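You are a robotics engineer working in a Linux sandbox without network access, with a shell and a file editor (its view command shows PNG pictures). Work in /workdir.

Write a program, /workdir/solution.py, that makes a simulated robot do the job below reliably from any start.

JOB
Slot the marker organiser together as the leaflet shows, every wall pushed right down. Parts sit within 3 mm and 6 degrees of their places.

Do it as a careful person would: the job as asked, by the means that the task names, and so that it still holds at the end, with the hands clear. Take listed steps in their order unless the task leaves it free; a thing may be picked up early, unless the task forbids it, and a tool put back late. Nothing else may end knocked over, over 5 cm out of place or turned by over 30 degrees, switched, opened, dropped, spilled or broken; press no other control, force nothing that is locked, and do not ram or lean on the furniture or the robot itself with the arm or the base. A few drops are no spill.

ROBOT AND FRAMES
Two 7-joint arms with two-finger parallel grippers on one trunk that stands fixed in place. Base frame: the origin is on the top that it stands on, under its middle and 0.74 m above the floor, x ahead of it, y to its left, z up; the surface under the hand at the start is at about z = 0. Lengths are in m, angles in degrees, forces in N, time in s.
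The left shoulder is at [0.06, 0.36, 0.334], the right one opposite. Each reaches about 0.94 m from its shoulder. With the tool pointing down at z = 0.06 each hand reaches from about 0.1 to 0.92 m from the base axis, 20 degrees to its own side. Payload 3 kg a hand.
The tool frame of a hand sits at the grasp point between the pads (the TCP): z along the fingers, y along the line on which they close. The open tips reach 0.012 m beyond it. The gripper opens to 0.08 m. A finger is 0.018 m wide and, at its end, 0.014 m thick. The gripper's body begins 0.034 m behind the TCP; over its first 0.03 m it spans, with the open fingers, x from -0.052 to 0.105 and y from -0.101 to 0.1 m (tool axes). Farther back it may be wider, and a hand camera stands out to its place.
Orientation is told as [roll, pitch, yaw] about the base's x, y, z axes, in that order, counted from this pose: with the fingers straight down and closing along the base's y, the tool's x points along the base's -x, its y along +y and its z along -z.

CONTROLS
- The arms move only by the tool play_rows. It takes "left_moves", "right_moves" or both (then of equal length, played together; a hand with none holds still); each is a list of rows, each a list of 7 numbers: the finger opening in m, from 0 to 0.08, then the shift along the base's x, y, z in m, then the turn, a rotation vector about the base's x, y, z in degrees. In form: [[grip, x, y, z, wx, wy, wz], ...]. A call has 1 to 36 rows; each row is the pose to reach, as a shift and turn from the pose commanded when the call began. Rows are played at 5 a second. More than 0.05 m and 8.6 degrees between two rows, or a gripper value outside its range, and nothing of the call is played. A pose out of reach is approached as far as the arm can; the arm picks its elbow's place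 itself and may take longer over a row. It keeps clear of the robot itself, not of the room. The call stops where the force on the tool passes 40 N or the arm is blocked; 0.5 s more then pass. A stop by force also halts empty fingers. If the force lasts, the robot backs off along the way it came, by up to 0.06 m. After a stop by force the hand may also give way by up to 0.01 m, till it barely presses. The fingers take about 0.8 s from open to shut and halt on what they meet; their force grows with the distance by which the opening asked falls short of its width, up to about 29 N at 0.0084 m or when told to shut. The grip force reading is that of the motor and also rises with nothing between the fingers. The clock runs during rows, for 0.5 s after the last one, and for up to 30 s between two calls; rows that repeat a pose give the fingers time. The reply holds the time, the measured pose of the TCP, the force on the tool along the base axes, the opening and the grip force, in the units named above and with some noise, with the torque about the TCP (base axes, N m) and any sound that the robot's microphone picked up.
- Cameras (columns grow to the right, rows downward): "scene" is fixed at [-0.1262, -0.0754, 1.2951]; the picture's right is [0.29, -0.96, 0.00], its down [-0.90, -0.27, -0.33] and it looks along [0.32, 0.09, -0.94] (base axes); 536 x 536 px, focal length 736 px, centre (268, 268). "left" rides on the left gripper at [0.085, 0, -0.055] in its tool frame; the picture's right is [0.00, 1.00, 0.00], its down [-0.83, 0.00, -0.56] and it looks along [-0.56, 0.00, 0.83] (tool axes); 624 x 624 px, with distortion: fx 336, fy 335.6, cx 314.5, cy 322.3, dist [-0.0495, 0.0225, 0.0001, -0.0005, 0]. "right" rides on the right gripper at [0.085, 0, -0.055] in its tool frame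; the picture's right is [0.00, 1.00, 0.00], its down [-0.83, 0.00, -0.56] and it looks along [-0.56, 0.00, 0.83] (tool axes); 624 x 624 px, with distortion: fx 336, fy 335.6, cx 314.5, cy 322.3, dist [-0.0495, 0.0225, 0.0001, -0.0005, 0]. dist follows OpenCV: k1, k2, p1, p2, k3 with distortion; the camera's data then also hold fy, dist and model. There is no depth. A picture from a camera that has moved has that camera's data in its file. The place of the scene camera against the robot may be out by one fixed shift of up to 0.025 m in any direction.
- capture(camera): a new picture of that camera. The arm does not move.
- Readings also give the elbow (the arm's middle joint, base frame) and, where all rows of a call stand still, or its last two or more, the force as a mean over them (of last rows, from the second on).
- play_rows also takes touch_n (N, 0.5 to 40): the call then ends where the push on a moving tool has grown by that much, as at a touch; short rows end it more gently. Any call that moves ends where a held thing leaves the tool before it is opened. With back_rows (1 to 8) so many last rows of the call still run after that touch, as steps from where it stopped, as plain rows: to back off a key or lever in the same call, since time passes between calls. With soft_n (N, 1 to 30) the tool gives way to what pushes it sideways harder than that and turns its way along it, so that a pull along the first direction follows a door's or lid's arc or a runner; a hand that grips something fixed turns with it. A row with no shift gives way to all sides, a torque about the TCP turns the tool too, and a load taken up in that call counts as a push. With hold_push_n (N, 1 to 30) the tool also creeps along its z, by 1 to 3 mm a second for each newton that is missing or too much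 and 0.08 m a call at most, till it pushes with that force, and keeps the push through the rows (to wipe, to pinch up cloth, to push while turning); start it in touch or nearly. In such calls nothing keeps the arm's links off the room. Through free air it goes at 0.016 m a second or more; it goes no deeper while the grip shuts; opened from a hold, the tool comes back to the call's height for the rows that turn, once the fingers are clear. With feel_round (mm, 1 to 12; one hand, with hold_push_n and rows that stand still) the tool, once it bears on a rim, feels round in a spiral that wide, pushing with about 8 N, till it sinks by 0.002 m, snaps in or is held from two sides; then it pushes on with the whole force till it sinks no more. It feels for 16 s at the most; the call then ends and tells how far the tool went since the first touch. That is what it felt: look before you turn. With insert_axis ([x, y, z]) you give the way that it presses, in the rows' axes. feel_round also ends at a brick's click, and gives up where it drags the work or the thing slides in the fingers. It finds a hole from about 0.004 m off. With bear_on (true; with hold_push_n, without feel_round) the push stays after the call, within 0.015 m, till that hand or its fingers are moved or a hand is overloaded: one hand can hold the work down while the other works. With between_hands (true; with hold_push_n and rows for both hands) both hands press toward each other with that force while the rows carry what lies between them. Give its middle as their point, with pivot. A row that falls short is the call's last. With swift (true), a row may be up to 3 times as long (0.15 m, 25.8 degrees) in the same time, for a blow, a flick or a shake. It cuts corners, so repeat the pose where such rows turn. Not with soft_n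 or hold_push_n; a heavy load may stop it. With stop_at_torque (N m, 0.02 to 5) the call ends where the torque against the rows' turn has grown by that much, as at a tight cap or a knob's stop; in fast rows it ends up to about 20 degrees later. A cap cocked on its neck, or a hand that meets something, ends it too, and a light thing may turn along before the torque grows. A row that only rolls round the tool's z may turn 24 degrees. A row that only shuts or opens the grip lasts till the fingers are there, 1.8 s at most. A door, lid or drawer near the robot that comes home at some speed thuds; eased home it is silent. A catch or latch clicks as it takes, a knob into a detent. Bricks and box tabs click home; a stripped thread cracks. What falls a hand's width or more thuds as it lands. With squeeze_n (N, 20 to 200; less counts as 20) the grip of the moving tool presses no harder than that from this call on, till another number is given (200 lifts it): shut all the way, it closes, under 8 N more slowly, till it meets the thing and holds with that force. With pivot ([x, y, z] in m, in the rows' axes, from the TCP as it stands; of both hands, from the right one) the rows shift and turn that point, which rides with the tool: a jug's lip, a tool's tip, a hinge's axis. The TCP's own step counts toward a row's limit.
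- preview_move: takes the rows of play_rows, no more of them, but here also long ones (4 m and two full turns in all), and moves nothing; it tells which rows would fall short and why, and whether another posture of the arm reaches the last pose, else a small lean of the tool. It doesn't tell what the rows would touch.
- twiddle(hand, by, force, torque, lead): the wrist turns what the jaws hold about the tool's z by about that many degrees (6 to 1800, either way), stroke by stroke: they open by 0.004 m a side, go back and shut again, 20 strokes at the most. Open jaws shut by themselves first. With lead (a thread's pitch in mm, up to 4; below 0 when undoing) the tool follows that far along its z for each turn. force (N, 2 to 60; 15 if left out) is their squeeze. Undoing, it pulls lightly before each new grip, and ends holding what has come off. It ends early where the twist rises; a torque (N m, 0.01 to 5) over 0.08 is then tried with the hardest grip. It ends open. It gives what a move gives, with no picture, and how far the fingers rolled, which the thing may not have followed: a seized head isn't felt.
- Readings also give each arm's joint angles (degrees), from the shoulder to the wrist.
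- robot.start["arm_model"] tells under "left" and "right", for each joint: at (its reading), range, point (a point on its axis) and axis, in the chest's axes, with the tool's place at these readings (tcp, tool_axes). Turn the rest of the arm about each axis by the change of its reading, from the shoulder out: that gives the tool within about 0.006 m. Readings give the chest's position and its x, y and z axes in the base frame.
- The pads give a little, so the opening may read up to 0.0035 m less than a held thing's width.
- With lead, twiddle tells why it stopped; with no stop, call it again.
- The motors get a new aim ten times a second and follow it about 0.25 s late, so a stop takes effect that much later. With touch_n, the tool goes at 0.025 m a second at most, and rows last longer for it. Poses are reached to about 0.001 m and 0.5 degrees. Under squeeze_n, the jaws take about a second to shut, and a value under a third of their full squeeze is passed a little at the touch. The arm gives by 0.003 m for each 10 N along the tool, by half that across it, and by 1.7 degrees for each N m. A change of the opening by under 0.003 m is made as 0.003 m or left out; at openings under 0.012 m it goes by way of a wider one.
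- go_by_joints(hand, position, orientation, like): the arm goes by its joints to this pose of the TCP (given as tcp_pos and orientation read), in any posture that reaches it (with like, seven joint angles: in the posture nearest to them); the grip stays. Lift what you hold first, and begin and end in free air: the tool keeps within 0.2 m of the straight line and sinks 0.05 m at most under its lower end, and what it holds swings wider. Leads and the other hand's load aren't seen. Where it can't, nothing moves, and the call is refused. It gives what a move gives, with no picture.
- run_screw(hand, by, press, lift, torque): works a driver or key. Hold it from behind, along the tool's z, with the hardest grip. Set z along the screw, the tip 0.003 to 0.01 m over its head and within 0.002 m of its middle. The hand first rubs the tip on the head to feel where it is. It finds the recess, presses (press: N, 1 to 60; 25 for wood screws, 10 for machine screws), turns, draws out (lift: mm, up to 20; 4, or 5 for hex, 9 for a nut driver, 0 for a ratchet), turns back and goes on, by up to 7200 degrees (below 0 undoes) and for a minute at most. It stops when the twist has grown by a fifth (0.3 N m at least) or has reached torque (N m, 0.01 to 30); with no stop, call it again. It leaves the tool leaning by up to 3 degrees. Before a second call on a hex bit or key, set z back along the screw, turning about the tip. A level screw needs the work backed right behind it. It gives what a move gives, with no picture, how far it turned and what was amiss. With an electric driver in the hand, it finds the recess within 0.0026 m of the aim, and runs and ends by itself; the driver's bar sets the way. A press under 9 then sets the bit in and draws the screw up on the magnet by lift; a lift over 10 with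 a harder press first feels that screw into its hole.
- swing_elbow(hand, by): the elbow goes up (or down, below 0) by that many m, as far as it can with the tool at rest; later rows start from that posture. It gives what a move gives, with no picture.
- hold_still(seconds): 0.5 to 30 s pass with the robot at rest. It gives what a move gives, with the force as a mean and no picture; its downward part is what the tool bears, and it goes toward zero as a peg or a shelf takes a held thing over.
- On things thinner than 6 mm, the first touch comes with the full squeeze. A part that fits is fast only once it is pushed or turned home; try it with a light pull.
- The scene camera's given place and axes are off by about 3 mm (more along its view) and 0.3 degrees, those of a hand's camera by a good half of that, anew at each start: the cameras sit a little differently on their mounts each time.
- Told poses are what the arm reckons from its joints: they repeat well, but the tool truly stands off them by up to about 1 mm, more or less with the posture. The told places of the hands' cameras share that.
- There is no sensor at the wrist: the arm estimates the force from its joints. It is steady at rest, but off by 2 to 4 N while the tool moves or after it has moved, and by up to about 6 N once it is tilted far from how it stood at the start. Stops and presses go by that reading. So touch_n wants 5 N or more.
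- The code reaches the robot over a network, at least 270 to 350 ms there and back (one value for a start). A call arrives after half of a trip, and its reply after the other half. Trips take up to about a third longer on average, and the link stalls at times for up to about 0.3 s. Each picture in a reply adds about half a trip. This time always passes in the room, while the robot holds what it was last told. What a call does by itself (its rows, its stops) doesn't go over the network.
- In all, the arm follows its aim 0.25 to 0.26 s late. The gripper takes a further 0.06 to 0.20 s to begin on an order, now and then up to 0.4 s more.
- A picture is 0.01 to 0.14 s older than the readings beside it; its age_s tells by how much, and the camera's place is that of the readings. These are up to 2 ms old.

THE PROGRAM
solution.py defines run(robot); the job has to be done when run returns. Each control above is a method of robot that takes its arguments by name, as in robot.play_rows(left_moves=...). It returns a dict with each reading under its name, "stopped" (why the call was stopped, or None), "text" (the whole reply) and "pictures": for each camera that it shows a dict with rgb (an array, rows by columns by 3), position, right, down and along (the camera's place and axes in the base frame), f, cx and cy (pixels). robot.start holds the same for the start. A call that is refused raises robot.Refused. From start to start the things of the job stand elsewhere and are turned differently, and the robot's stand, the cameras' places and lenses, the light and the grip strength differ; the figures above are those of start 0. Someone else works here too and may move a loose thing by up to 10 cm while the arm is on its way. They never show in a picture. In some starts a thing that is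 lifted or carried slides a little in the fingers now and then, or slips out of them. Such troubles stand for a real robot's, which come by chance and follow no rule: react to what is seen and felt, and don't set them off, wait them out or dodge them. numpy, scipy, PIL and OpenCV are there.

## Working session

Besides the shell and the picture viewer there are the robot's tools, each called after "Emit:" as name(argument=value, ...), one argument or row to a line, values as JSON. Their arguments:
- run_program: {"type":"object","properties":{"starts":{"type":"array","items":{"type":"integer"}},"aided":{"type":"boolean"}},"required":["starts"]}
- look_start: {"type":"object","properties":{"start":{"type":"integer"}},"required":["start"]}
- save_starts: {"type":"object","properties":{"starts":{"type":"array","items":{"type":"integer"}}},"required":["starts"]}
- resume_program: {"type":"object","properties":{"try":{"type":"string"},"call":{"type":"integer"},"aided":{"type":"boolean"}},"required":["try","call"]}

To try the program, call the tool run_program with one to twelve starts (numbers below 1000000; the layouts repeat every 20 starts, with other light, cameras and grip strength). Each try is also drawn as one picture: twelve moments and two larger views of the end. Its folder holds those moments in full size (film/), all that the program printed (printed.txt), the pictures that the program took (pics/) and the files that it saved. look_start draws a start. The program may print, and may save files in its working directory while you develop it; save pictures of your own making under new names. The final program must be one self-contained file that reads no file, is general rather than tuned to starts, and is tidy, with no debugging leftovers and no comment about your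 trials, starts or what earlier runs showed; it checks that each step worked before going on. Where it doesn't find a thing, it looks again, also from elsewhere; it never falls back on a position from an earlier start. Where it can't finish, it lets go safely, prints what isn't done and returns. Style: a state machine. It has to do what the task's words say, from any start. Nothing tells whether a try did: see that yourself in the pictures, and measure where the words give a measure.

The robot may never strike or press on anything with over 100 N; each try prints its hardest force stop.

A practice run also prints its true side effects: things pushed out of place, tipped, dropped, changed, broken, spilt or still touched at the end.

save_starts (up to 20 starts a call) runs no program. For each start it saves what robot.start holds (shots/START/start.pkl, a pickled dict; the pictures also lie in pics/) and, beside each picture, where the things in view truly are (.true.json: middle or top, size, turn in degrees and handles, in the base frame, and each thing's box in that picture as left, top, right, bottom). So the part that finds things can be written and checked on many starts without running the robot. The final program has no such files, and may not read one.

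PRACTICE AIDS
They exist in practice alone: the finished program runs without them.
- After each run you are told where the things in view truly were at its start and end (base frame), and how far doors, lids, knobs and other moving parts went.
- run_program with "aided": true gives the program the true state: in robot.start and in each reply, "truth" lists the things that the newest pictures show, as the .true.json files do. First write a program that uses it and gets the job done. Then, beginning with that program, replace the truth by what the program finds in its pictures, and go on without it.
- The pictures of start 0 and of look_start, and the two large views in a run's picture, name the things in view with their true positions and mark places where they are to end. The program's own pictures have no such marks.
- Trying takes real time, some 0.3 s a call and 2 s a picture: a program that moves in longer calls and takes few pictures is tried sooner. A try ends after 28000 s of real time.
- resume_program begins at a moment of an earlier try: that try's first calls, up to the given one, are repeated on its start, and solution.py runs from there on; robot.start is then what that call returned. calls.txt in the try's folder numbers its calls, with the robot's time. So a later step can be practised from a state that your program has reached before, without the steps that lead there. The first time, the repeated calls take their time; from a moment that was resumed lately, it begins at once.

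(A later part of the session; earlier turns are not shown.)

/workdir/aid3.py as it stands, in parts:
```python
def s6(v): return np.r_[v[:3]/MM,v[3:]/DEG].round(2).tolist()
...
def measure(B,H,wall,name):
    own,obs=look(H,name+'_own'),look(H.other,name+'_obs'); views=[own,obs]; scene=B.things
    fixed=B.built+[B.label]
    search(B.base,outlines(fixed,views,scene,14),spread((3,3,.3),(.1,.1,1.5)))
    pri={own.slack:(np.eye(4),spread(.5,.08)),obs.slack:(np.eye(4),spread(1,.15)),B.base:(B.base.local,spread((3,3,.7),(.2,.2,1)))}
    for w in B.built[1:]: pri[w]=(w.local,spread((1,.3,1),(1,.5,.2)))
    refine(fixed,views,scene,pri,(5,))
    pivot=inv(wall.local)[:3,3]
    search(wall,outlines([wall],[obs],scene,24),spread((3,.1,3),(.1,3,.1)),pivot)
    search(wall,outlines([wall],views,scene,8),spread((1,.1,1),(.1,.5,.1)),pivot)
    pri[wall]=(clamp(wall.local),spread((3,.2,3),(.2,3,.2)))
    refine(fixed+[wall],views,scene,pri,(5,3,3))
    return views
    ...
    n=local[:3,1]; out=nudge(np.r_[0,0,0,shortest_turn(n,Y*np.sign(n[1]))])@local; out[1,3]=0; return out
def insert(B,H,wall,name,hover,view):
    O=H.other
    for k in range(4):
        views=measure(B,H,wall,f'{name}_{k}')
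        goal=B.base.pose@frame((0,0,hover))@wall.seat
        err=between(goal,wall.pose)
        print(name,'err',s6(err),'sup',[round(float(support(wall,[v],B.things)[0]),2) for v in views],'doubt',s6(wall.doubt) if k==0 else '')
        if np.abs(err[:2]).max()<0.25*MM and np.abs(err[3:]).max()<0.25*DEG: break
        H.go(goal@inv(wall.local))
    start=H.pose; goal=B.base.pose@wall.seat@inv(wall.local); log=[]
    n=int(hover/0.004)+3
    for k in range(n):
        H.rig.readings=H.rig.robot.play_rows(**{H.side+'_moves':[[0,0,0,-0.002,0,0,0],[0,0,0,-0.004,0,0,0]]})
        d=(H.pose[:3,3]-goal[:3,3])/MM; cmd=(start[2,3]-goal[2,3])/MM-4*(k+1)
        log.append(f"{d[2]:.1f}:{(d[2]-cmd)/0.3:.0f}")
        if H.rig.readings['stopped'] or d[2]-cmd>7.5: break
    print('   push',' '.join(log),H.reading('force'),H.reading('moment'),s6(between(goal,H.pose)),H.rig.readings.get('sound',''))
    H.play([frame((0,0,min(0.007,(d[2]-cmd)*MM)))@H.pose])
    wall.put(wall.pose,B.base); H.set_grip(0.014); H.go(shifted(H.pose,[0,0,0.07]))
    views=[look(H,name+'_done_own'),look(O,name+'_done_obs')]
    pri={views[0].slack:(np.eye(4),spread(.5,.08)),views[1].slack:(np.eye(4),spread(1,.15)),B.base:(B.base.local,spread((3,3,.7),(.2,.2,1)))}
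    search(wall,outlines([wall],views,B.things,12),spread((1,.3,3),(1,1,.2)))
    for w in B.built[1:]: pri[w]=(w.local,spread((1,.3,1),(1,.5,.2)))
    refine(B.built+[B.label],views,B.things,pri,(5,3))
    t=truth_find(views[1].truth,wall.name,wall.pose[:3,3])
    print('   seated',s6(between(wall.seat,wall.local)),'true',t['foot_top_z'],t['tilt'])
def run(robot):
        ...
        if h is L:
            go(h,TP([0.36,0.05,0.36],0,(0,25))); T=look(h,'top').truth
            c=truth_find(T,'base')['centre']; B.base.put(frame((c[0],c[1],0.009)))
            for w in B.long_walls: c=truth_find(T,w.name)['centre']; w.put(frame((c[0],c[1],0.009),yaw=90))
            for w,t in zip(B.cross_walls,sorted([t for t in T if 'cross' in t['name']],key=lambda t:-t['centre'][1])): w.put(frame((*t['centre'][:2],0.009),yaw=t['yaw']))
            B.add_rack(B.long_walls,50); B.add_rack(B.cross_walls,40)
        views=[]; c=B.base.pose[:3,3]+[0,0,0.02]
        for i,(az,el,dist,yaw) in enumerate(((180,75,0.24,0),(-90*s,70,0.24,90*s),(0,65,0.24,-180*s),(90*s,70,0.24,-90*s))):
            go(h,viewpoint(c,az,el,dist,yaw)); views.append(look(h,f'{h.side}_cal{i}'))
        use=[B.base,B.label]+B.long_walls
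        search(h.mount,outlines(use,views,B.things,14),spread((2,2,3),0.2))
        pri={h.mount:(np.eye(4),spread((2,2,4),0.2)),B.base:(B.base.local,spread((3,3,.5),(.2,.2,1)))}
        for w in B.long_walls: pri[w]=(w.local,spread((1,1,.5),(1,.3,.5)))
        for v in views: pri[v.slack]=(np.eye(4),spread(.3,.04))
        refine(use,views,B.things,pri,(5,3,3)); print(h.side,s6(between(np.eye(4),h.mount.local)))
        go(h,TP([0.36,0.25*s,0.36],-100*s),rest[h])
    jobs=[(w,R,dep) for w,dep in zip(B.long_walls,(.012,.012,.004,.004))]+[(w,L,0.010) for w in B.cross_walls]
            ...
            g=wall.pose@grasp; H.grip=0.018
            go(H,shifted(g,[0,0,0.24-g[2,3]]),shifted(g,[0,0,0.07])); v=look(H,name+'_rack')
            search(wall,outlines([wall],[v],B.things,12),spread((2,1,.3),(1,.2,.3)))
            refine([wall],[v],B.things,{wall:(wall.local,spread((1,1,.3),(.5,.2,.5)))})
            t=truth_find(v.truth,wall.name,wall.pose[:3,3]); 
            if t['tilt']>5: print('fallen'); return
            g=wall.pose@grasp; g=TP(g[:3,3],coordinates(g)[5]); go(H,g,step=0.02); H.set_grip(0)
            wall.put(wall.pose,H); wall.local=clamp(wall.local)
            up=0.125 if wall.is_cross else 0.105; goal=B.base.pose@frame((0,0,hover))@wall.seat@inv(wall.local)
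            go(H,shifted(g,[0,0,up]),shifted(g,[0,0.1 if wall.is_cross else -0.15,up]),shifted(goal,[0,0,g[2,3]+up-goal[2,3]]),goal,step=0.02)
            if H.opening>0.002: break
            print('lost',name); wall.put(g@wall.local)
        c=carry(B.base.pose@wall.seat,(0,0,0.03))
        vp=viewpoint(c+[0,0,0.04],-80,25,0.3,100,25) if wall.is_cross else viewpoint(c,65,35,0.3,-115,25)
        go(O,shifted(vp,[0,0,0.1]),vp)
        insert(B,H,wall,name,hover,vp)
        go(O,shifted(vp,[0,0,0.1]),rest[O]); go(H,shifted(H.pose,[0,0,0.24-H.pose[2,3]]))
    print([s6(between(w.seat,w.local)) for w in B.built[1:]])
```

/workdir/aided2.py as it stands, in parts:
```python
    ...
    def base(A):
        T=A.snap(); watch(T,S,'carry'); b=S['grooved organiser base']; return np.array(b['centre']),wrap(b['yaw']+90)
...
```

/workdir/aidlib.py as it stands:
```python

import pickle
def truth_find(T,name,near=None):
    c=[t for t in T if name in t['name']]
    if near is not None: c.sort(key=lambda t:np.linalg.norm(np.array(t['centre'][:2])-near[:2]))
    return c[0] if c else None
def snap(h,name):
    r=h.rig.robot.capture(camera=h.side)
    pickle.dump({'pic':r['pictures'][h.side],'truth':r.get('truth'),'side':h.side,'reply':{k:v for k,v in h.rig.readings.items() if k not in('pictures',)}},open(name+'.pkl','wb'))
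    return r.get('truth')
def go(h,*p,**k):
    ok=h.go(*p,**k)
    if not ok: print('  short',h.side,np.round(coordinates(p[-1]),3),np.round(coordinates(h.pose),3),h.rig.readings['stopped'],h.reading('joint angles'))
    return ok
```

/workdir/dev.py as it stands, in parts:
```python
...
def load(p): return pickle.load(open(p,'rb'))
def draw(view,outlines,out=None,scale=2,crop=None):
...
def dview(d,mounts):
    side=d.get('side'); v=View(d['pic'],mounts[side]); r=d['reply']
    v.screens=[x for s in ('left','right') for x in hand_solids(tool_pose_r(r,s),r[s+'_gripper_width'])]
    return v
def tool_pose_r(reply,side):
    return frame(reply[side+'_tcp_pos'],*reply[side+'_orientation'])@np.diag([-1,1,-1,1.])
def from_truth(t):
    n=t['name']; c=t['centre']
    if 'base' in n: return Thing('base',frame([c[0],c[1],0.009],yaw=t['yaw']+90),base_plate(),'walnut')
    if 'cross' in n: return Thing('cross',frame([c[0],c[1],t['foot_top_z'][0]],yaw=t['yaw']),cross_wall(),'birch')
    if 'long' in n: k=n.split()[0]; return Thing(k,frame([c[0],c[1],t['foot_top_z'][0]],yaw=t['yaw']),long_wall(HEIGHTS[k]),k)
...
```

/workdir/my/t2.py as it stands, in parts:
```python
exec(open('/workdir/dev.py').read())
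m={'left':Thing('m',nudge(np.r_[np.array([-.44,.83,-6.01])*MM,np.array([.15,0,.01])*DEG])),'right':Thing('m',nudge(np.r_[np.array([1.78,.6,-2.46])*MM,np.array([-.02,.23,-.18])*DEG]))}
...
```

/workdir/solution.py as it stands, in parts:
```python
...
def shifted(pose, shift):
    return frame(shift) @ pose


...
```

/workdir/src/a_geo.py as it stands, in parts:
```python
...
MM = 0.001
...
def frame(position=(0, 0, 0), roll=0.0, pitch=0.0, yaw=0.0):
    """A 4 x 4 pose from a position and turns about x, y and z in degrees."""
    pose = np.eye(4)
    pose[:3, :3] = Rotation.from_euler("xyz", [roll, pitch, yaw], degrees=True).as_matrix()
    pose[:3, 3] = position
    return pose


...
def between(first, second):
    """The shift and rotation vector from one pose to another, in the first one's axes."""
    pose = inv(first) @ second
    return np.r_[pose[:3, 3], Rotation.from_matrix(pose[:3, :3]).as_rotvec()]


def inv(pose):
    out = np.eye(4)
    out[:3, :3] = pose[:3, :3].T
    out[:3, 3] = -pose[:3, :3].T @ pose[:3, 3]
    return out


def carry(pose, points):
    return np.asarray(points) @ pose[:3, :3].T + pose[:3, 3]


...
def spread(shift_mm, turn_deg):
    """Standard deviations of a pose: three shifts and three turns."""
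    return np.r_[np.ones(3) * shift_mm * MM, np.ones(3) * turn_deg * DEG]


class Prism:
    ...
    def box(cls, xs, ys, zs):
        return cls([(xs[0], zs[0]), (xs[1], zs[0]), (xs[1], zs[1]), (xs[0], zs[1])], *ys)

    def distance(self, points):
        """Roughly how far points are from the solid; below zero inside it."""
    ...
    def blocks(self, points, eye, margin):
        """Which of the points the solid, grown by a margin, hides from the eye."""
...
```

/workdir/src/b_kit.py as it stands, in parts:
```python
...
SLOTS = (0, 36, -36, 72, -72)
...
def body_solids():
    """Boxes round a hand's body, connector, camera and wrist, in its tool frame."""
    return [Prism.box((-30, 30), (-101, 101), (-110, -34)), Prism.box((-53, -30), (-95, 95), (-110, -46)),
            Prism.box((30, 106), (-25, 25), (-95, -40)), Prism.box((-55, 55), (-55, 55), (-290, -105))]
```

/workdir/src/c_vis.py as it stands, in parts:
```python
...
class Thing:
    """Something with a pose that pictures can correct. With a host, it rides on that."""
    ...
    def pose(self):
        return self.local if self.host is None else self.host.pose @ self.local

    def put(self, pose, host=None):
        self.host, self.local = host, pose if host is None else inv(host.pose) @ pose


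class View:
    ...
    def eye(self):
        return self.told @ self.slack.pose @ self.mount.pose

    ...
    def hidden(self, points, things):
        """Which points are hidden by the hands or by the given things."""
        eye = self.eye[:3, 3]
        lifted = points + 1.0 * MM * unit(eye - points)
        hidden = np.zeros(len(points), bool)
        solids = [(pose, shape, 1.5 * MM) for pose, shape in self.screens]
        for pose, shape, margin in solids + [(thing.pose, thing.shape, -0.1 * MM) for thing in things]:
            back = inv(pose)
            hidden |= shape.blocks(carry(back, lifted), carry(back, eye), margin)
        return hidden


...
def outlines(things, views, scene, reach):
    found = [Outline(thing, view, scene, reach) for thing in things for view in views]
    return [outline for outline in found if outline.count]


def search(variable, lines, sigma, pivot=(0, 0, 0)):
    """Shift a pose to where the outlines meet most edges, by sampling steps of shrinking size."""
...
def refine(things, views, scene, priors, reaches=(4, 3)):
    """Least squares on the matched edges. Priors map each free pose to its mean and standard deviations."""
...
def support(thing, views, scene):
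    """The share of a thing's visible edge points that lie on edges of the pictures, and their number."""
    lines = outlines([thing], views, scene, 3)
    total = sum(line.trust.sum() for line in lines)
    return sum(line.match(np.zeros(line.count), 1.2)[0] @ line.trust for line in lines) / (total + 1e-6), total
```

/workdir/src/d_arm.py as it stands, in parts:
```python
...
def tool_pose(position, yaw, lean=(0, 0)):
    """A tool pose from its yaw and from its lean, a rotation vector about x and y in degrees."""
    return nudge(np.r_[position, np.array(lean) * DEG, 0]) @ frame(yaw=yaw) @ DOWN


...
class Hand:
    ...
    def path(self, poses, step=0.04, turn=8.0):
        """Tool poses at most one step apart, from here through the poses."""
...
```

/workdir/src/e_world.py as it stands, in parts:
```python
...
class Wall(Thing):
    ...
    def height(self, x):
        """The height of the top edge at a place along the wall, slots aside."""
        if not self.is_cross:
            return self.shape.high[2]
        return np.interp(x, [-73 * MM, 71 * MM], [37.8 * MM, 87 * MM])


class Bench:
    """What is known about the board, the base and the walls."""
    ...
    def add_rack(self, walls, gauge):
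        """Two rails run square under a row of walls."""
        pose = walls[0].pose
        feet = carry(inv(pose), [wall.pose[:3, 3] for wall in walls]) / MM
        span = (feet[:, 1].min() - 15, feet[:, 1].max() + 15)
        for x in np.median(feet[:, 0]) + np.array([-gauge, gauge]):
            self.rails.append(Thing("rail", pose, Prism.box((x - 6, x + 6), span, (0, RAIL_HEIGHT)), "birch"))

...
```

View /workdir/my/c.png

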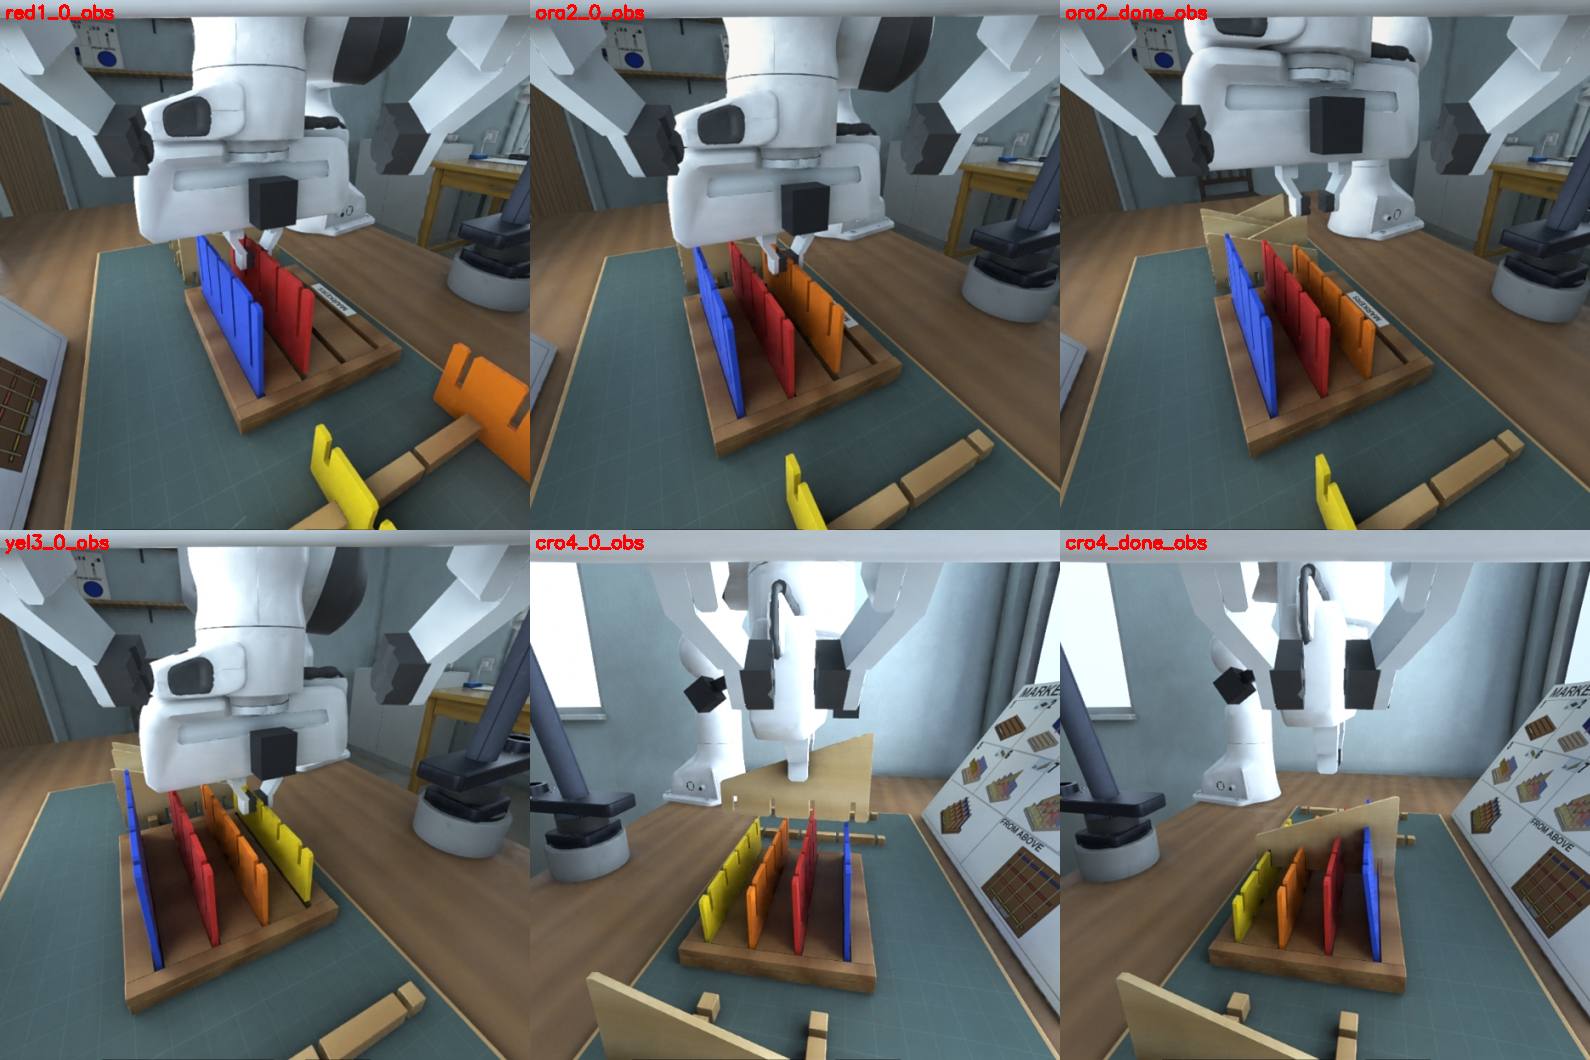

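```bash
cd /workdir; python3 - <<'EOF'
s=open('src/b_kit.py').read()
s=s.replace('Prism.box((-53, -30), (-95, 95), (-110, -46))','Prism.box((-53, -30), (-40, 40), (-80, -35))').replace('Prism.box((30, 106), (-25, 25), (-95, -40))','Prism.box((30, 106), (-20, 20), (-90, -42))')
open('src/b_kit.py','w').write(s)
s=open('src/c_vis.py').read()
s=s.replace('''            hidden |= shape.blocks(carry(back, lifted), carry(back, eye), margin)
''','''            if shape.distance(carry(back, eye)) > 3 * MM:
                hidden |= shape.blocks(carry(back, lifted), carry(back, eye), margin)
''')
open('src/c_vis.py','w').write(s)
EOF
cat > my/t3.py <<'EOF'
exec(open('/workdir/dev.py').read())
exec(open('/workdir/aidlib.py').read())
src=open('/workdir/aid3.py').read(); exec(src[:src.index('def insert')])
run='runs/015_start3'
class FH:
    def __init__(s,side): s.side=side; s.mount=Thing('m',np.eye(4))
L,R=FH('left'),FH('right'); L.other,R.other=R,L; HS={'left':L,'right':R}
def look(h,name):
    d=load(f'{run}/{name}.pkl')
    for k in HS: HS[k].pose=tool_pose_r(d['reply'],k)
    v=dview(d,{k:HS[k].mount for k in HS}); v.truth=d['truth']; return v
B=Bench(); T=look(L,'top').truth
c=truth_find(T,'base')['centre']; B.base.put(frame((c[0],c[1],0.009)))
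for w in B.long_walls: c=truth_find(T,w.name)['centre']; w.put(frame((c[0],c[1],0.009),yaw=90))
for w,t in zip(B.cross_walls,sorted([t for t in T if 'cross' in t['name']],key=lambda t:-t['centre'][1])): w.put(frame((*t['centre'][:2],0.009),yaw=t['yaw']))
B.add_rack(B.long_walls,50); B.add_rack(B.cross_walls,40)
for h in (L,R):
    views=[look(h,f'{h.side}_cal{i}') for i in range(4)]
    use=[B.base,B.label]+B.long_walls
    search(h.mount,outlines(use,views,B.things,14),spread((2,2,3),0.2))
    pri={h.mount:(np.eye(4),spread((2,2,4),0.2)),B.base:(B.base.local,spread((3,3,.5),(.2,.2,1)))}
    for w in B.long_walls: pri[w]=(w.local,spread((1,1,.5),(1,.3,.5)))
    for v in views: pri[v.slack]=(np.eye(4),spread(.3,.04))
    refine(use,views,B.things,pri,(5,3,3)); print(h.side,s6(between(np.eye(4),h.mount.local)),B.base.pose[:3,3]*1000)
ims=[]
jobs=[(w,R,dep) for w,dep in zip(B.long_walls,(.012,.012,.004,.004))]+[(w,L,0.010) for w in B.cross_walls]
import os
for i,(wall,H,dep) in enumerate(jobs[:5]):
    name=wall.name[:3]+str(i)
    if wall.is_cross: wall.seat=frame((0,SLOTS[i-4]*MM,0.02)); gx=0.008; grasp=tool_pose((gx,0,wall.height(gx)-dep),0); hover=0.087
    else: grasp=tool_pose((-0.018,0,wall.height(0)-dep),0); hover=0.014
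    wall.host=H; wall.local=inv(grasp)
    for k in range(4):
        if not os.path.exists(f'{run}/{name}_{k}_own.pkl'): break
        t0=time.time(); views=measure(B,H,wall,f'{name}_{k}')
        goal=B.base.pose@frame((0,0,hover))@wall.seat
        t=truth_find(views[0].truth,wall.name,wall.pose[:3,3])
        print(name,'err',s6(between(goal,wall.pose)),'hold',s6(between(inv(grasp),wall.local)),'sup',[round(float(support(wall,[v],B.things)[0]),2) for v in views],'doubt',s6(wall.doubt)[::2] if k==0 else '',t['centre'],t['foot_top_z'],round(time.time()-t0,1))
    print('    slack',[s6(between(np.eye(4),v.slack.local)) for v in views],'base',(B.base.pose[:3,3]*1000).round(2))
    if i>=3:
        lines=outlines(B.built+[wall,B.label],views,B.things,3); ims.append(np.hstack([draw(v,lines,scale=1.5) for v in views]))
    wall.host=B.base; wall.local=wall.seat if i!=3 else wall.seat@frame((0,0,0.004),pitch=-2.6)
cv2.imwrite('my/c.png',np.vstack(ims))
EOF
python3 my/t3.py
```

```text
left [0.08, 0.18, 0.71, -0.2, 0.01, 0.26] [314.94 -51.18   9.21]
right [0.75, 0.71, -1.28, -0.04, -0.0, 0.05] [314.61 -50.02   9.16]
blu0 err [0.67, 0.8, -1.02, 0.27, -0.16, -0.11] hold [0.27, 0.13, -0.16, -0.02, -0.03, -0.02] sup [0.88, 0.7] doubt [0.55, 0.42, 0.19] [0.374, -0.05, 0.08] [0.035, 0.126] 0.2
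blu0 err [-0.35, -0.52, -0.54, 0.39, -0.03, -0.11] hold [0.27, 0.12, -0.06, -0.03, 0.09, 0.08] sup [0.87, 0.69] doubt  [0.375, -0.05, 0.081] [0.035, 0.127] 0.2
blu0 err [-0.39, -0.51, -0.64, 0.45, -0.02, -0.11] hold [0.13, 0.12, -0.06, -0.02, 0.11, 0.08] sup [0.86, 0.7] doubt  [0.375, -0.05, 0.081] [0.035, 0.127] 0.2
blu0 err [-0.16, 0.09, -0.66, -0.01, 0.04, 0.38] hold [0.02, 0.14, 0.05, 0.02, 0.09, 0.0] sup [0.87, 0.7] doubt  [0.374, -0.05, 0.081] [0.035, 0.127] 0.2
    slack [[-0.53, -0.43, -0.14, -0.01, -0.04, -0.05], [0.35, -0.46, -2.37, -0.05, -0.13, 0.03]] base [314.91 -50.15   9.99]
red1 err [0.08, -0.03, -0.52, 0.42, 0.46, -0.05] hold [0.34, 0.1, 0.63, 0.05, 0.17, 0.14] sup [0.86, 0.64] doubt [0.57, 0.43, 0.24] [0.335, -0.05, 0.073] [0.035, 0.112] 0.3
red1 err [0.17, -0.04, -0.55, 0.43, 0.45, -0.09] hold [0.43, 0.1, 0.48, 0.05, 0.11, 0.13] sup [0.84, 0.64] doubt  [0.335, -0.05, 0.073] [0.035, 0.112] 0.3
red1 err [1.68, -0.09, 0.31, 0.37, 0.11, 0.24] hold [0.38, 0.14, 0.86, 0.11, 0.02, 0.06] sup [0.81, 0.64] doubt  [0.335, -0.049, 0.074] [0.035, 0.113] 0.3
red1 err [0.47, 0.16, -0.07, 0.41, 0.12, 0.33] hold [0.68, 0.12, 0.65, 0.1, 0.03, 0.06] sup [0.81, 0.64] doubt  [0.335, -0.05, 0.074] [0.035, 0.113] 0.3
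    slack [[-0.43, -0.31, -0.14, 0.02, -0.03, -0.05], [0.36, -0.37, -1.94, 0.06, -0.17, 0.01]] base [314.92 -49.81   9.38]
ora2 err [-0.42, 0.21, 0.22, 0.37, 0.85, 0.49] hold [0.17, 0.1, 0.02, -0.05, 0.34, 0.14] sup [0.65, 0.52] doubt [0.59, 0.53, 0.33] [0.295, -0.05, 0.067] [0.035, 0.098] 0.3
    slack [[-0.39, -0.36, -0.03, 0.08, -0.0, -0.04], [0.3, -0.44, -1.74, 0.02, -0.22, 0.03]] base [315.19 -49.33   9.62]
yel3 err [1.82, -1.65, 1.45, 0.35, 0.56, -0.49] hold [1.22, 0.07, 0.28, -0.0, 0.03, 0.0] sup [0.7, 0.78] doubt [0.52, 0.46, 0.24] [0.255, -0.05, 0.06] [0.035, 0.085] 0.3
    slack [[-0.42, 0.04, 0.02, -0.0, -0.02, -0.04], [0.14, 0.04, 0.05, 0.0, -0.1, 0.04]] base [313.41 -51.37   9.25]
cro4 err [2.27, -1.55, -0.89, 0.32, 0.12, -0.35] hold [-0.22, -0.06, -0.1, 0.03, -0.3, 0.11] sup [0.77, 0.63] doubt [0.49, 0.43, 0.17] [0.315, -0.051, 0.16] [0.116, 0.203] 0.5
cro4 err [2.39, -1.14, -0.79, 0.67, 0.03, -0.33] hold [-0.29, -0.07, -0.32, 0.08, -0.3, 0.13] sup [0.79, 0.62] doubt  [0.315, -0.05, 0.16] [0.116, 0.203] 0.5
cro4 err [2.44, -1.35, -1.78, 0.81, -0.06, -0.32] hold [-0.15, -0.06, 0.24, 0.09, -0.34, 0.05] sup [0.78, 0.62] doubt  [0.315, -0.05, 0.159] [0.115, 0.202] 0.5
    slack [[0.46, -0.15, -0.14, -0.02, 0.01, 0.06], [-0.67, 0.04, -0.69, 0.04, 0.11, 0.01]] base [313.33 -49.95   9.72]
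```

View /workdir/my/c.png

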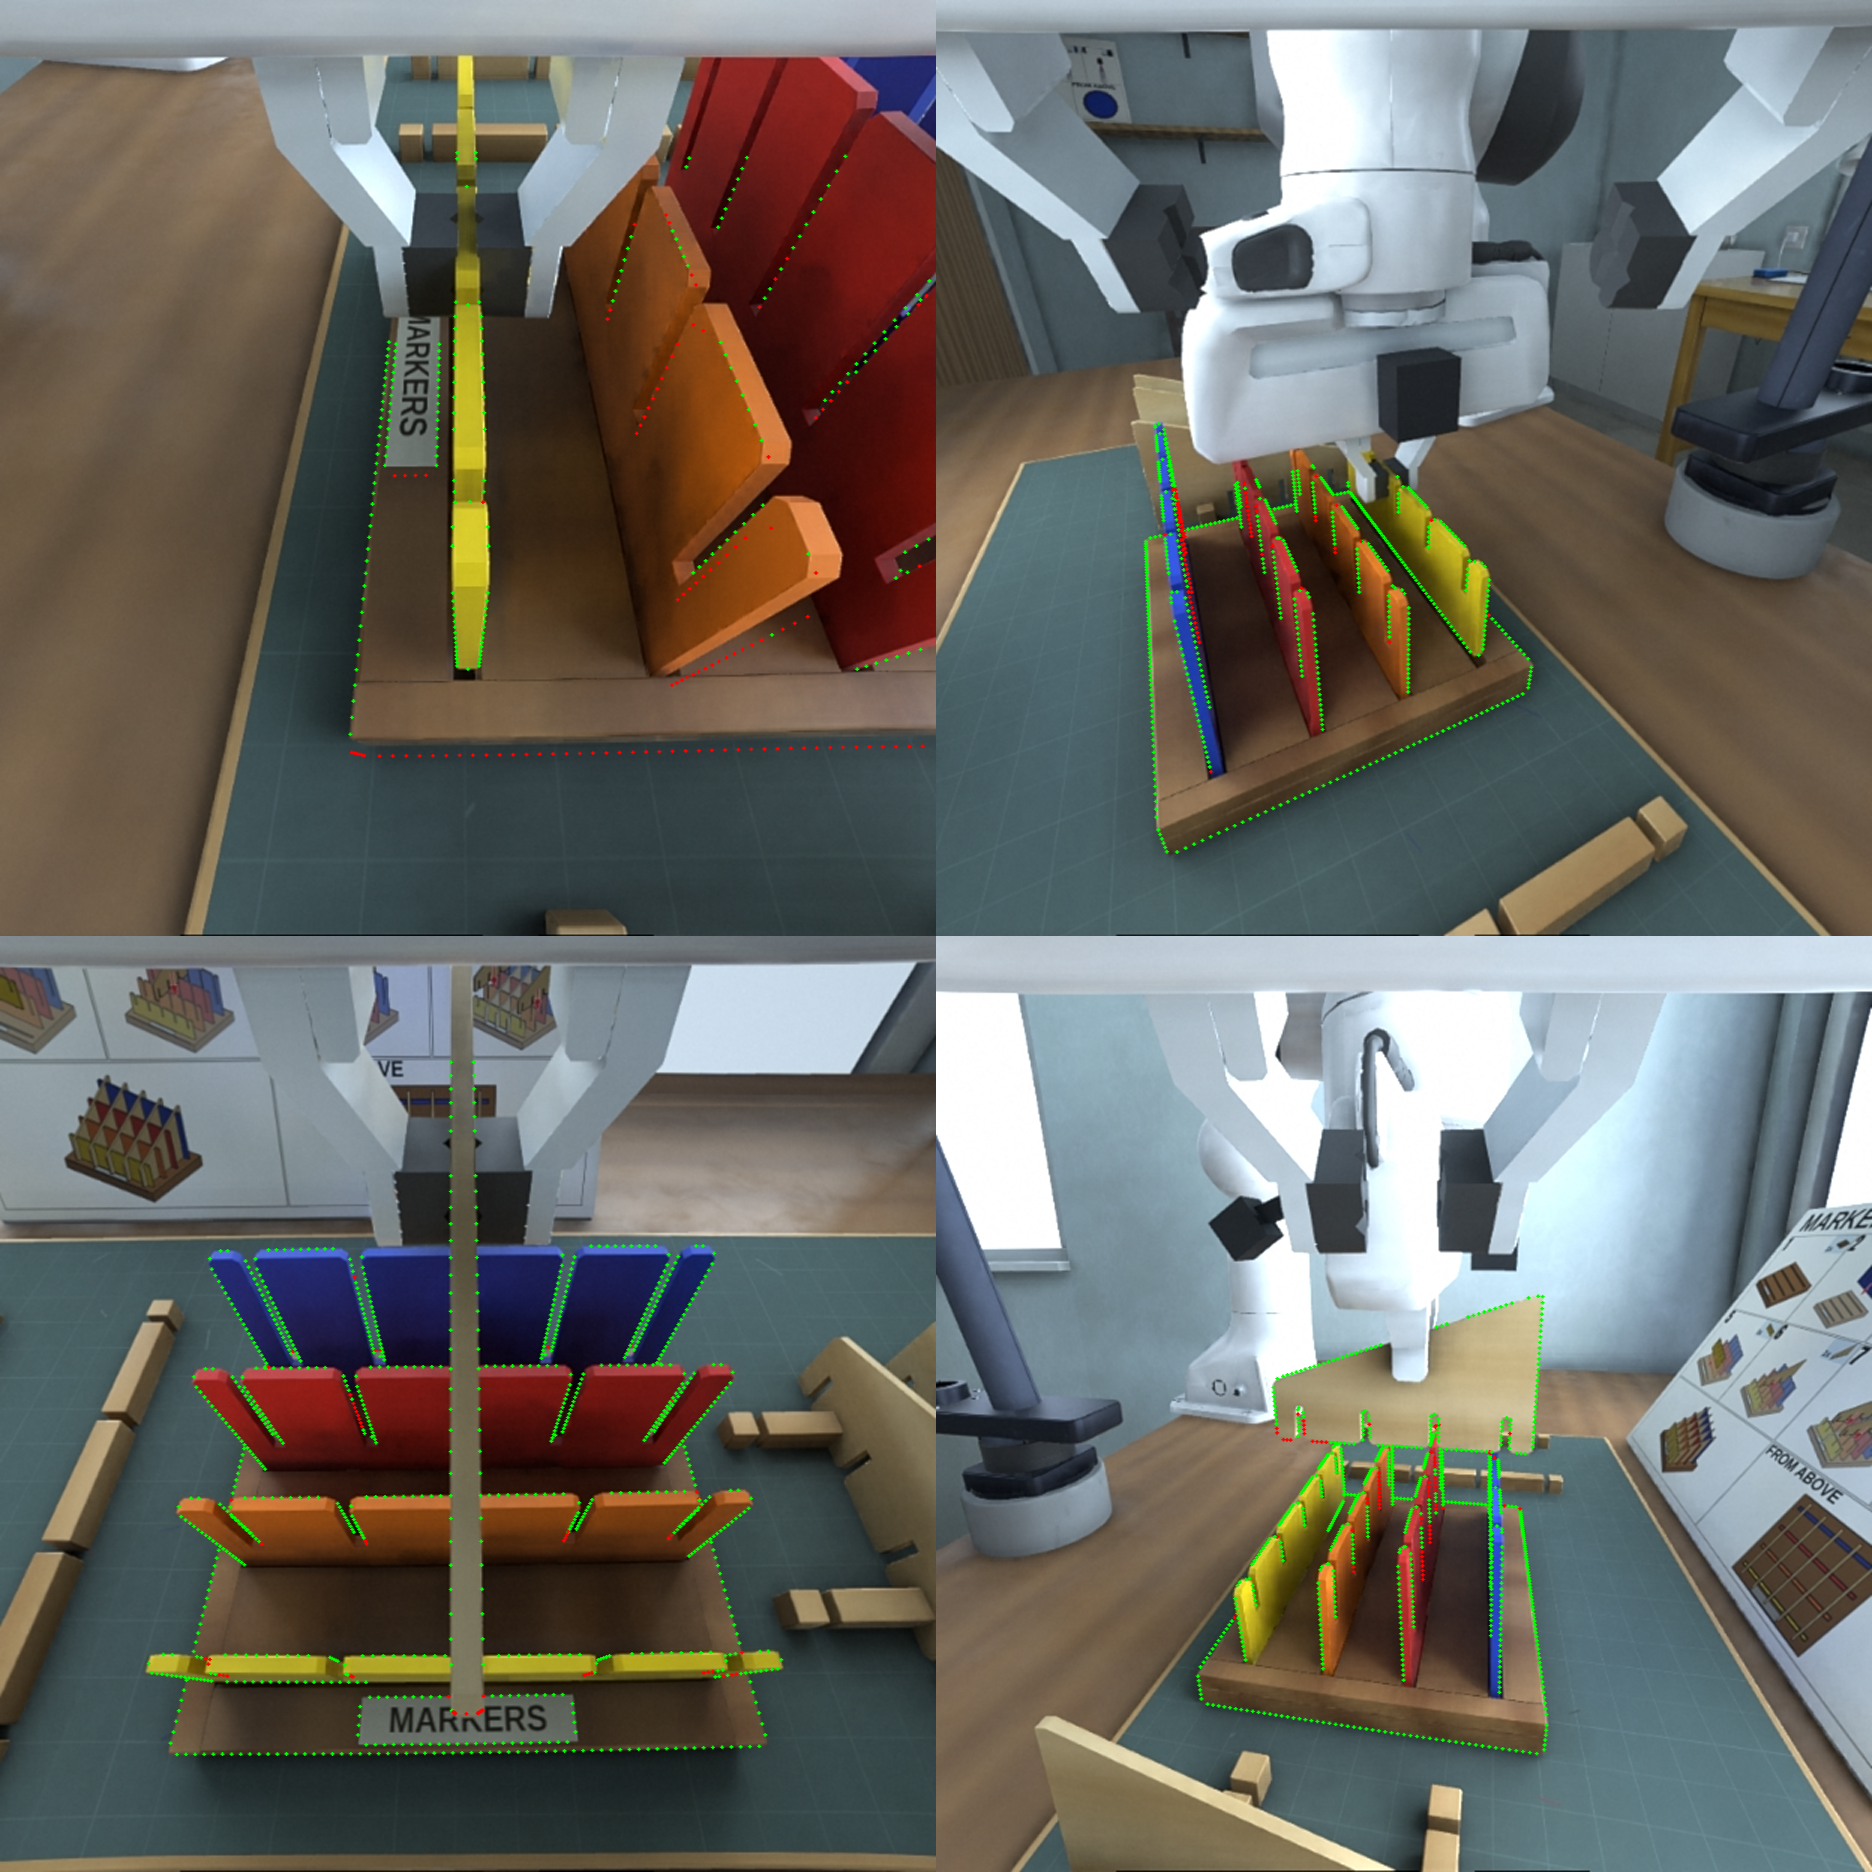

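```bash
cd /workdir; python3 - <<'EOF'
s=open('aid3.py').read()
s=s.replace("    search(B.base,outlines(fixed,views,scene,14),spread((3,3,.3),(.1,.1,1.5)))\n","    search(B.base,outlines(fixed,[own],scene,20),spread((2.5,2.5,.3),(.1,.1,1)))\n    search(obs.slack,outlines(fixed,[obs],scene,8),spread(1.5,.1))\n")
i=s.index('    for k in range(4):\n        views=measure'); j=s.index('    start=H.pose; goal')
s=s[:i]+'''    for k,hs in enumerate(((hover+0.008,hover+0.003),(hover-0.002,))):
        views=measure(B,H,wall,f'{name}_{k}')
        at=lambda h:B.base.pose@frame((0,0,h))@wall.seat
        print(name,'err',s6(between(at(0),wall.pose)),'sup',[round(float(support(wall,[v],B.things)[0]),2) for v in views],end=' ')
        for h in hs: H.go(at(h)@inv(wall.local)); print('->',s6(between(at(h),wall.pose)),end=' ')
        print()
'''+s[j:]
s=s.replace("d[2]-cmd>7.5: break","d[2]-cmd>(7.5 if wall.is_cross and d[2]>1 else 3.5): break")
s=s.replace("goal=B.base.pose@frame((0,0,hover))@wall.seat@inv(wall.local)\n            go(H,shifted(g,[0,0,up])","goal=B.base.pose@frame((0,0,hover+0.013))@wall.seat@inv(wall.local)\n            go(H,shifted(g,[0,0,up])")
s=s.replace("hover=0.014","hover=0.012").replace("hover=0.087","hover=0.080").replace("n=int(hover/0.004)+3","n=int(hover/0.004)+4")
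s=s.replace("    print('   seated',s6(between(wall.seat,wall.local)),'true',t['foot_top_z'],t['tilt'])","    print('   seated',s6(between(wall.seat,wall.local)),'true',t['foot_top_z'],t['tilt'],'base',(B.base.pose[:2,3]*1000).round(1)); return between(wall.seat,wall.local)[2]<0.003")
s=s.replace("        insert(B,H,wall,name,hover,vp)\n","        if not insert(B,H,wall,name,hover,vp): break\n")
s=s.replace("        go(O,shifted(vp,[0,0,0.1]),vp)\n","        O.grip=0.08; go(O,shifted(vp,[0,0,0.1]),vp)\n")
open('aid3.py','w').write(s)
EOF
cat src/*.py aidlib.py aid3.py > solution.py
```

```text
(no output)
```

Emit:
run_program(
  starts=[3],
  aided=true,
)

```text
start 3: the program ran to its end; ended at 259 s after 155 calls; force stops 0; side effects: none; picture: runs/016_start3/film.png
truly, at the start (base frame, m): yellow long wall middle [0.361, 0.172, 0.034], turned -90.0 degrees; orange long wall middle [0.237, 0.172, 0.041], turned -90.0 degrees; red long wall middle [0.423, 0.172, 0.048], turned -90.0 degrees; blue long wall middle [0.299, 0.172, 0.055], turned -90.0 degrees; sloping cross wall middle [0.315, -0.188, 0.052], turned 0.0 degrees; sloping cross wall middle [0.315, -0.228, 0.052], turned -180.0 degrees; sloping cross wall middle [0.315, -0.268, 0.052], turned 0.0 degrees; sloping cross wall middle [0.315, -0.308, 0.052], turned 0.0 degrees; sloping cross wall middle [0.315, -0.348, 0.052], turned -180.0 degrees; organiser leaflet middle [0.629, 0.069, 0.133], turned -91.0 degrees; organiser work board middle [0.355, -0.05, 0.012], turned -90.0 degrees; grooved organiser base middle [0.315, -0.05, 0.019], turned -90.0 degrees
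truly, at the end (base frame, m): yellow long wall middle [0.255, -0.051, 0.046], turned -90.0 degrees; orange long wall middle [0.295, -0.051, 0.053], turned -90.0 degrees; red long wall middle [0.335, -0.051, 0.06], turned -90.0 degrees; blue long wall middle [0.368, -0.05, 0.066], turned -90.0 degrees; sloping cross wall middle [0.314, -0.051, 0.09], turned 0.0 degrees; sloping cross wall middle [0.315, -0.228, 0.052], turned -180.0 degrees; sloping cross wall middle [0.315, -0.268, 0.052], turned 0.0 degrees; sloping cross wall middle [0.315, -0.308, 0.052], turned 0.0 degrees; sloping cross wall middle [0.315, -0.348, 0.052], turned -180.0 degrees; grooved organiser base middle [0.315, -0.051, 0.019], turned -90.0 degrees; organiser work board middle [0.355, -0.05, 0.012], turned -90.0 degrees; organiser leaflet middle [0.629, 0.069, 0.133], turned -91.0 degrees
.17] 
blu0 err [0.51, -0.15, 14.6, 0.16, -0.11, 0.14] sup [0.88, 0.7] -> [0.33, -0.37, -0.1, -0.24, -0.1, -0.16] 
   push 6.0:0 2.8:3 -0.0:7 -1.3:16 [-0.3, -2.6, 14.6] [-0.13, 0.34, -0.07] [-0.51, -0.92, 1.34, 0.24, -0.2, 0.17] 
   seated [0.45, -0.34, -0.74, -0.4, -0.3, -0.22] true [0.021, 0.112] 0 base [314.4 -50.5]
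red1 err [-0.33, 1.38, 24.74, 0.87, 0.26, 0.39] sup [0.85, 0.68] -> [0.39, 0.13, -0.3, -0.23, 0.05, 0.38] -> [-0.13, -0.4, -0.1, -0.23, 0.06, -0.12] 
red1 err [-0.06, -0.45, 15.02, -0.24, -0.09, -0.12] sup [0.81, 0.62] -> [-0.26, -0.05, -0.04, 0.26, -0.19, -0.12] 
   push 6.5:2 3.3:5 0.2:8 -0.3:19 [-1.7, -2.5, 16.2] [-0.3, 0.13, 0.0] [-0.58, -0.84, 0.32, -0.16, 0.01, 0.12] 
   seated [0.32, 0.12, -0.12, 0.18, -0.01, -0.12] true [0.021, 0.099] 0 base [314.4 -50. ]
ora2 err [-0.43, 1.19, 24.64, -0.21, 0.13, 0.04] sup [0.82, 0.78] -> [0.45, -0.27, -0.09, 0.19, -0.47, 0.04] -> [-0.41, -0.58, 0.2, -0.11, 0.23, -0.06] 
ora2 err [0.16, -0.68, 15.02, -0.12, -0.08, -0.02] sup [0.63, 0.5] -> [0.62, -0.21, 0.32, -0.12, -0.08, 0.08] 
   push 6.2:-0 3.3:3 -0.0:6 -0.6:17 [-1.4, -4.5, 22.9] [0.0, 0.17, 0.0] [-1.25, -0.42, 0.61, 0.02, 0.22, 0.02] 
   seated [0.79, 0.46, 0.45, 0.26, -0.47, -0.11] true [0.021, 0.084] 0 base [314.8 -50.3]
yel3 err [0.04, 1.32, 25.22, 0.36, 0.41, 0.57] sup [0.75, 0.79] -> [-0.48, -0.19, 0.02, -0.24, 0.12, 0.06] -> [0.25, -0.37, -0.36, -0.24, 0.02, 0.06] 
yel3 err [0.76, -0.44, 14.27, -0.36, -0.06, -0.03] sup [0.64, 0.76] -> [0.09, 0.4, -0.18, 0.14, -0.16, -0.53] 
   push 6.3:2 3.2:5 0.5:9 -0.6:19 [-2.3, -2.6, 27.5] [-0.04, 0.11, 0.07] [-1.04, -0.48, 0.66, -0.24, -0.36, 0.23] 
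   seated [0.44, 0.45, -0.22, 1.14, 0.56, -0.19] true [0.021, 0.07] 0 base [314.  -50.6]
cro4 err [-0.4, -1.69, 92.35, 0.67, -0.33, 0.07] sup [0.79, 0.54] -> [-0.79, -0.06, 0.25, -0.13, 0.37, 0.07] -> [0.17, 0.15, -0.52, -0.23, -0.13, 0.07] 
cro4 err [0.29, -0.66, 83.0, 0.18, -0.01, 0.11] sup [0.77, 0.59] -> [0.47, -0.5, 0.69, -0.02, -0.11, -0.09] 
   push 75.4:2 72.3:5 67.8:4 64.5:6 60.2:5 55.3:2 52.0:4 48.0:4 43.3:2 39.6:3 35.8:4 31.6:3 28.1:5 24.0:4 20.0:4 18.2:12 17.5:23 15.8:30 [-9.7, 1.8, 26.0] [0.26, -0.09, 0.04] [1.92, -1.25, -15.8, -0.08, -0.81, 0.1] 
   seated [1.42, -0.97, 17.26, 0.4, -1.99, -0.11] true [0.044, 0.137] 2 base [314.6 -51. ]
[[-1.13, -0.14, -0.35, -7.51, -0.01, 0.62], [-0.46, -0.19, -0.03, 0.27, -0.71, -0.32], [-0.54, -0.04, 0.26, 1.07, -0.75, -0.24], [-0.57, 0.13, 0.22, 1.34, -0.62, -0.23], [1.42, -0.97, 17.26, 0.4, -1.99, -0.11]]
```

```bash
cd /workdir; cat runs/016_start3/printed.txt | cut -c1-330
```

```text
left [0.12, 0.15, 0.72, -0.19, 0.01, 0.27]
right [0.77, 0.68, -1.16, -0.02, -0.01, 0.04]
blu0 err [0.04, 0.47, 24.1, 0.48, -0.2, -0.33] sup [0.86, 0.7] -> [-0.09, -0.05, -0.03, -0.02, -0.1, 0.17] -> [0.47, 0.06, 0.04, -0.02, 0.0, 0.17] 
blu0 err [0.51, -0.15, 14.6, 0.16, -0.11, 0.14] sup [0.88, 0.7] -> [0.33, -0.37, -0.1, -0.24, -0.1, -0.16] 
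   push 6.0:0 2.8:3 -0.0:7 -1.3:16 [-0.3, -2.6, 14.6] [-0.13, 0.34, -0.07] [-0.51, -0.92, 1.34, 0.24, -0.2, 0.17] 
   seated [0.45, -0.34, -0.74, -0.4, -0.3, -0.22] true [0.021, 0.112] 0 base [314.4 -50.5]
red1 err [-0.33, 1.38, 24.74, 0.87, 0.26, 0.39] sup [0.85, 0.68] -> [0.39, 0.13, -0.3, -0.23, 0.05, 0.38] -> [-0.13, -0.4, -0.1, -0.23, 0.06, -0.12] 
red1 err [-0.06, -0.45, 15.02, -0.24, -0.09, -0.12] sup [0.81, 0.62] -> [-0.26, -0.05, -0.04, 0.26, -0.19, -0.12] 
   push 6.5:2 3.3:5 0.2:8 -0.3:19 [-1.7, -2.5, 16.2] [-0.3, 0.13, 0.0] [-0.58, -0.84, 0.32, -0.16, 0.01, 0.12] 
   seated [0.32, 0.12, -0.12, 0.18, -0.01, -0.12] true [0.021, 0.099] 0 base [314.4 -50. ]
ora2 err [-0.43, 1.19, 24.64, -0.21, 0.13, 0.04] sup [0.82, 0.78] -> [0.45, -0.27, -0.09, 0.19, -0.47, 0.04] -> [-0.41, -0.58, 0.2, -0.11, 0.23, -0.06] 
ora2 err [0.16, -0.68, 15.02, -0.12, -0.08, -0.02] sup [0.63, 0.5] -> [0.62, -0.21, 0.32, -0.12, -0.08, 0.08] 
   push 6.2:-0 3.3:3 -0.0:6 -0.6:17 [-1.4, -4.5, 22.9] [0.0, 0.17, 0.0] [-1.25, -0.42, 0.61, 0.02, 0.22, 0.02] 
   seated [0.79, 0.46, 0.45, 0.26, -0.47, -0.11] true [0.021, 0.084] 0 base [314.8 -50.3]
yel3 err [0.04, 1.32, 25.22, 0.36, 0.41, 0.57] sup [0.75, 0.79] -> [-0.48, -0.19, 0.02, -0.24, 0.12, 0.06] -> [0.25, -0.37, -0.36, -0.24, 0.02, 0.06] 
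yel3 err [0.76, -0.44, 14.27, -0.36, -0.06, -0.03] sup [0.64, 0.76] -> [0.09, 0.4, -0.18, 0.14, -0.16, -0.53] 
   push 6.3:2 3.2:5 0.5:9 -0.6:19 [-2.3, -2.6, 27.5] [-0.04, 0.11, 0.07] [-1.04, -0.48, 0.66, -0.24, -0.36, 0.23] 
   seated [0.44, 0.45, -0.22, 1.14, 0.56, -0.19] true [0.021, 0.07] 0 base [314.  -50.6]
cro4 err [-0.4, -1.69, 92.35, 0.67, -0.33, 0.07] sup [0.79, 0.54] -> [-0.79, -0.06, 0.25, -0.13, 0.37, 0.07] -> [0.17, 0.15, -0.52, -0.23, -0.13, 0.07] 
cro4 err [0.29, -0.66, 83.0, 0.18, -0.01, 0.11] sup [0.77, 0.59] -> [0.47, -0.5, 0.69, -0.02, -0.11, -0.09] 
   push 75.4:2 72.3:5 67.8:4 64.5:6 60.2:5 55.3:2 52.0:4 48.0:4 43.3:2 39.6:3 35.8:4 31.6:3 28.1:5 24.0:4 20.0:4 18.2:12 17.5:23 15.8:30 [-9.7, 1.8, 26.0] [0.26, -0.09, 0.04] [1.92, -1.25, -15.8, -0.08, -0.81, 0.1] 
   seated [1.42, -0.97, 17.26, 0.4, -1.99, -0.11] true [0.044, 0.137] 2 base [314.6 -51. ]
[[-1.13, -0.14, -0.35, -7.51, -0.01, 0.62], [-0.46, -0.19, -0.03, 0.27, -0.71, -0.32], [-0.54, -0.04, 0.26, 1.07, -0.75, -0.24], [-0.57, 0.13, 0.22, 1.34, -0.62, -0.23], [1.42, -0.97, 17.26, 0.4, -1.99, -0.11]]
```

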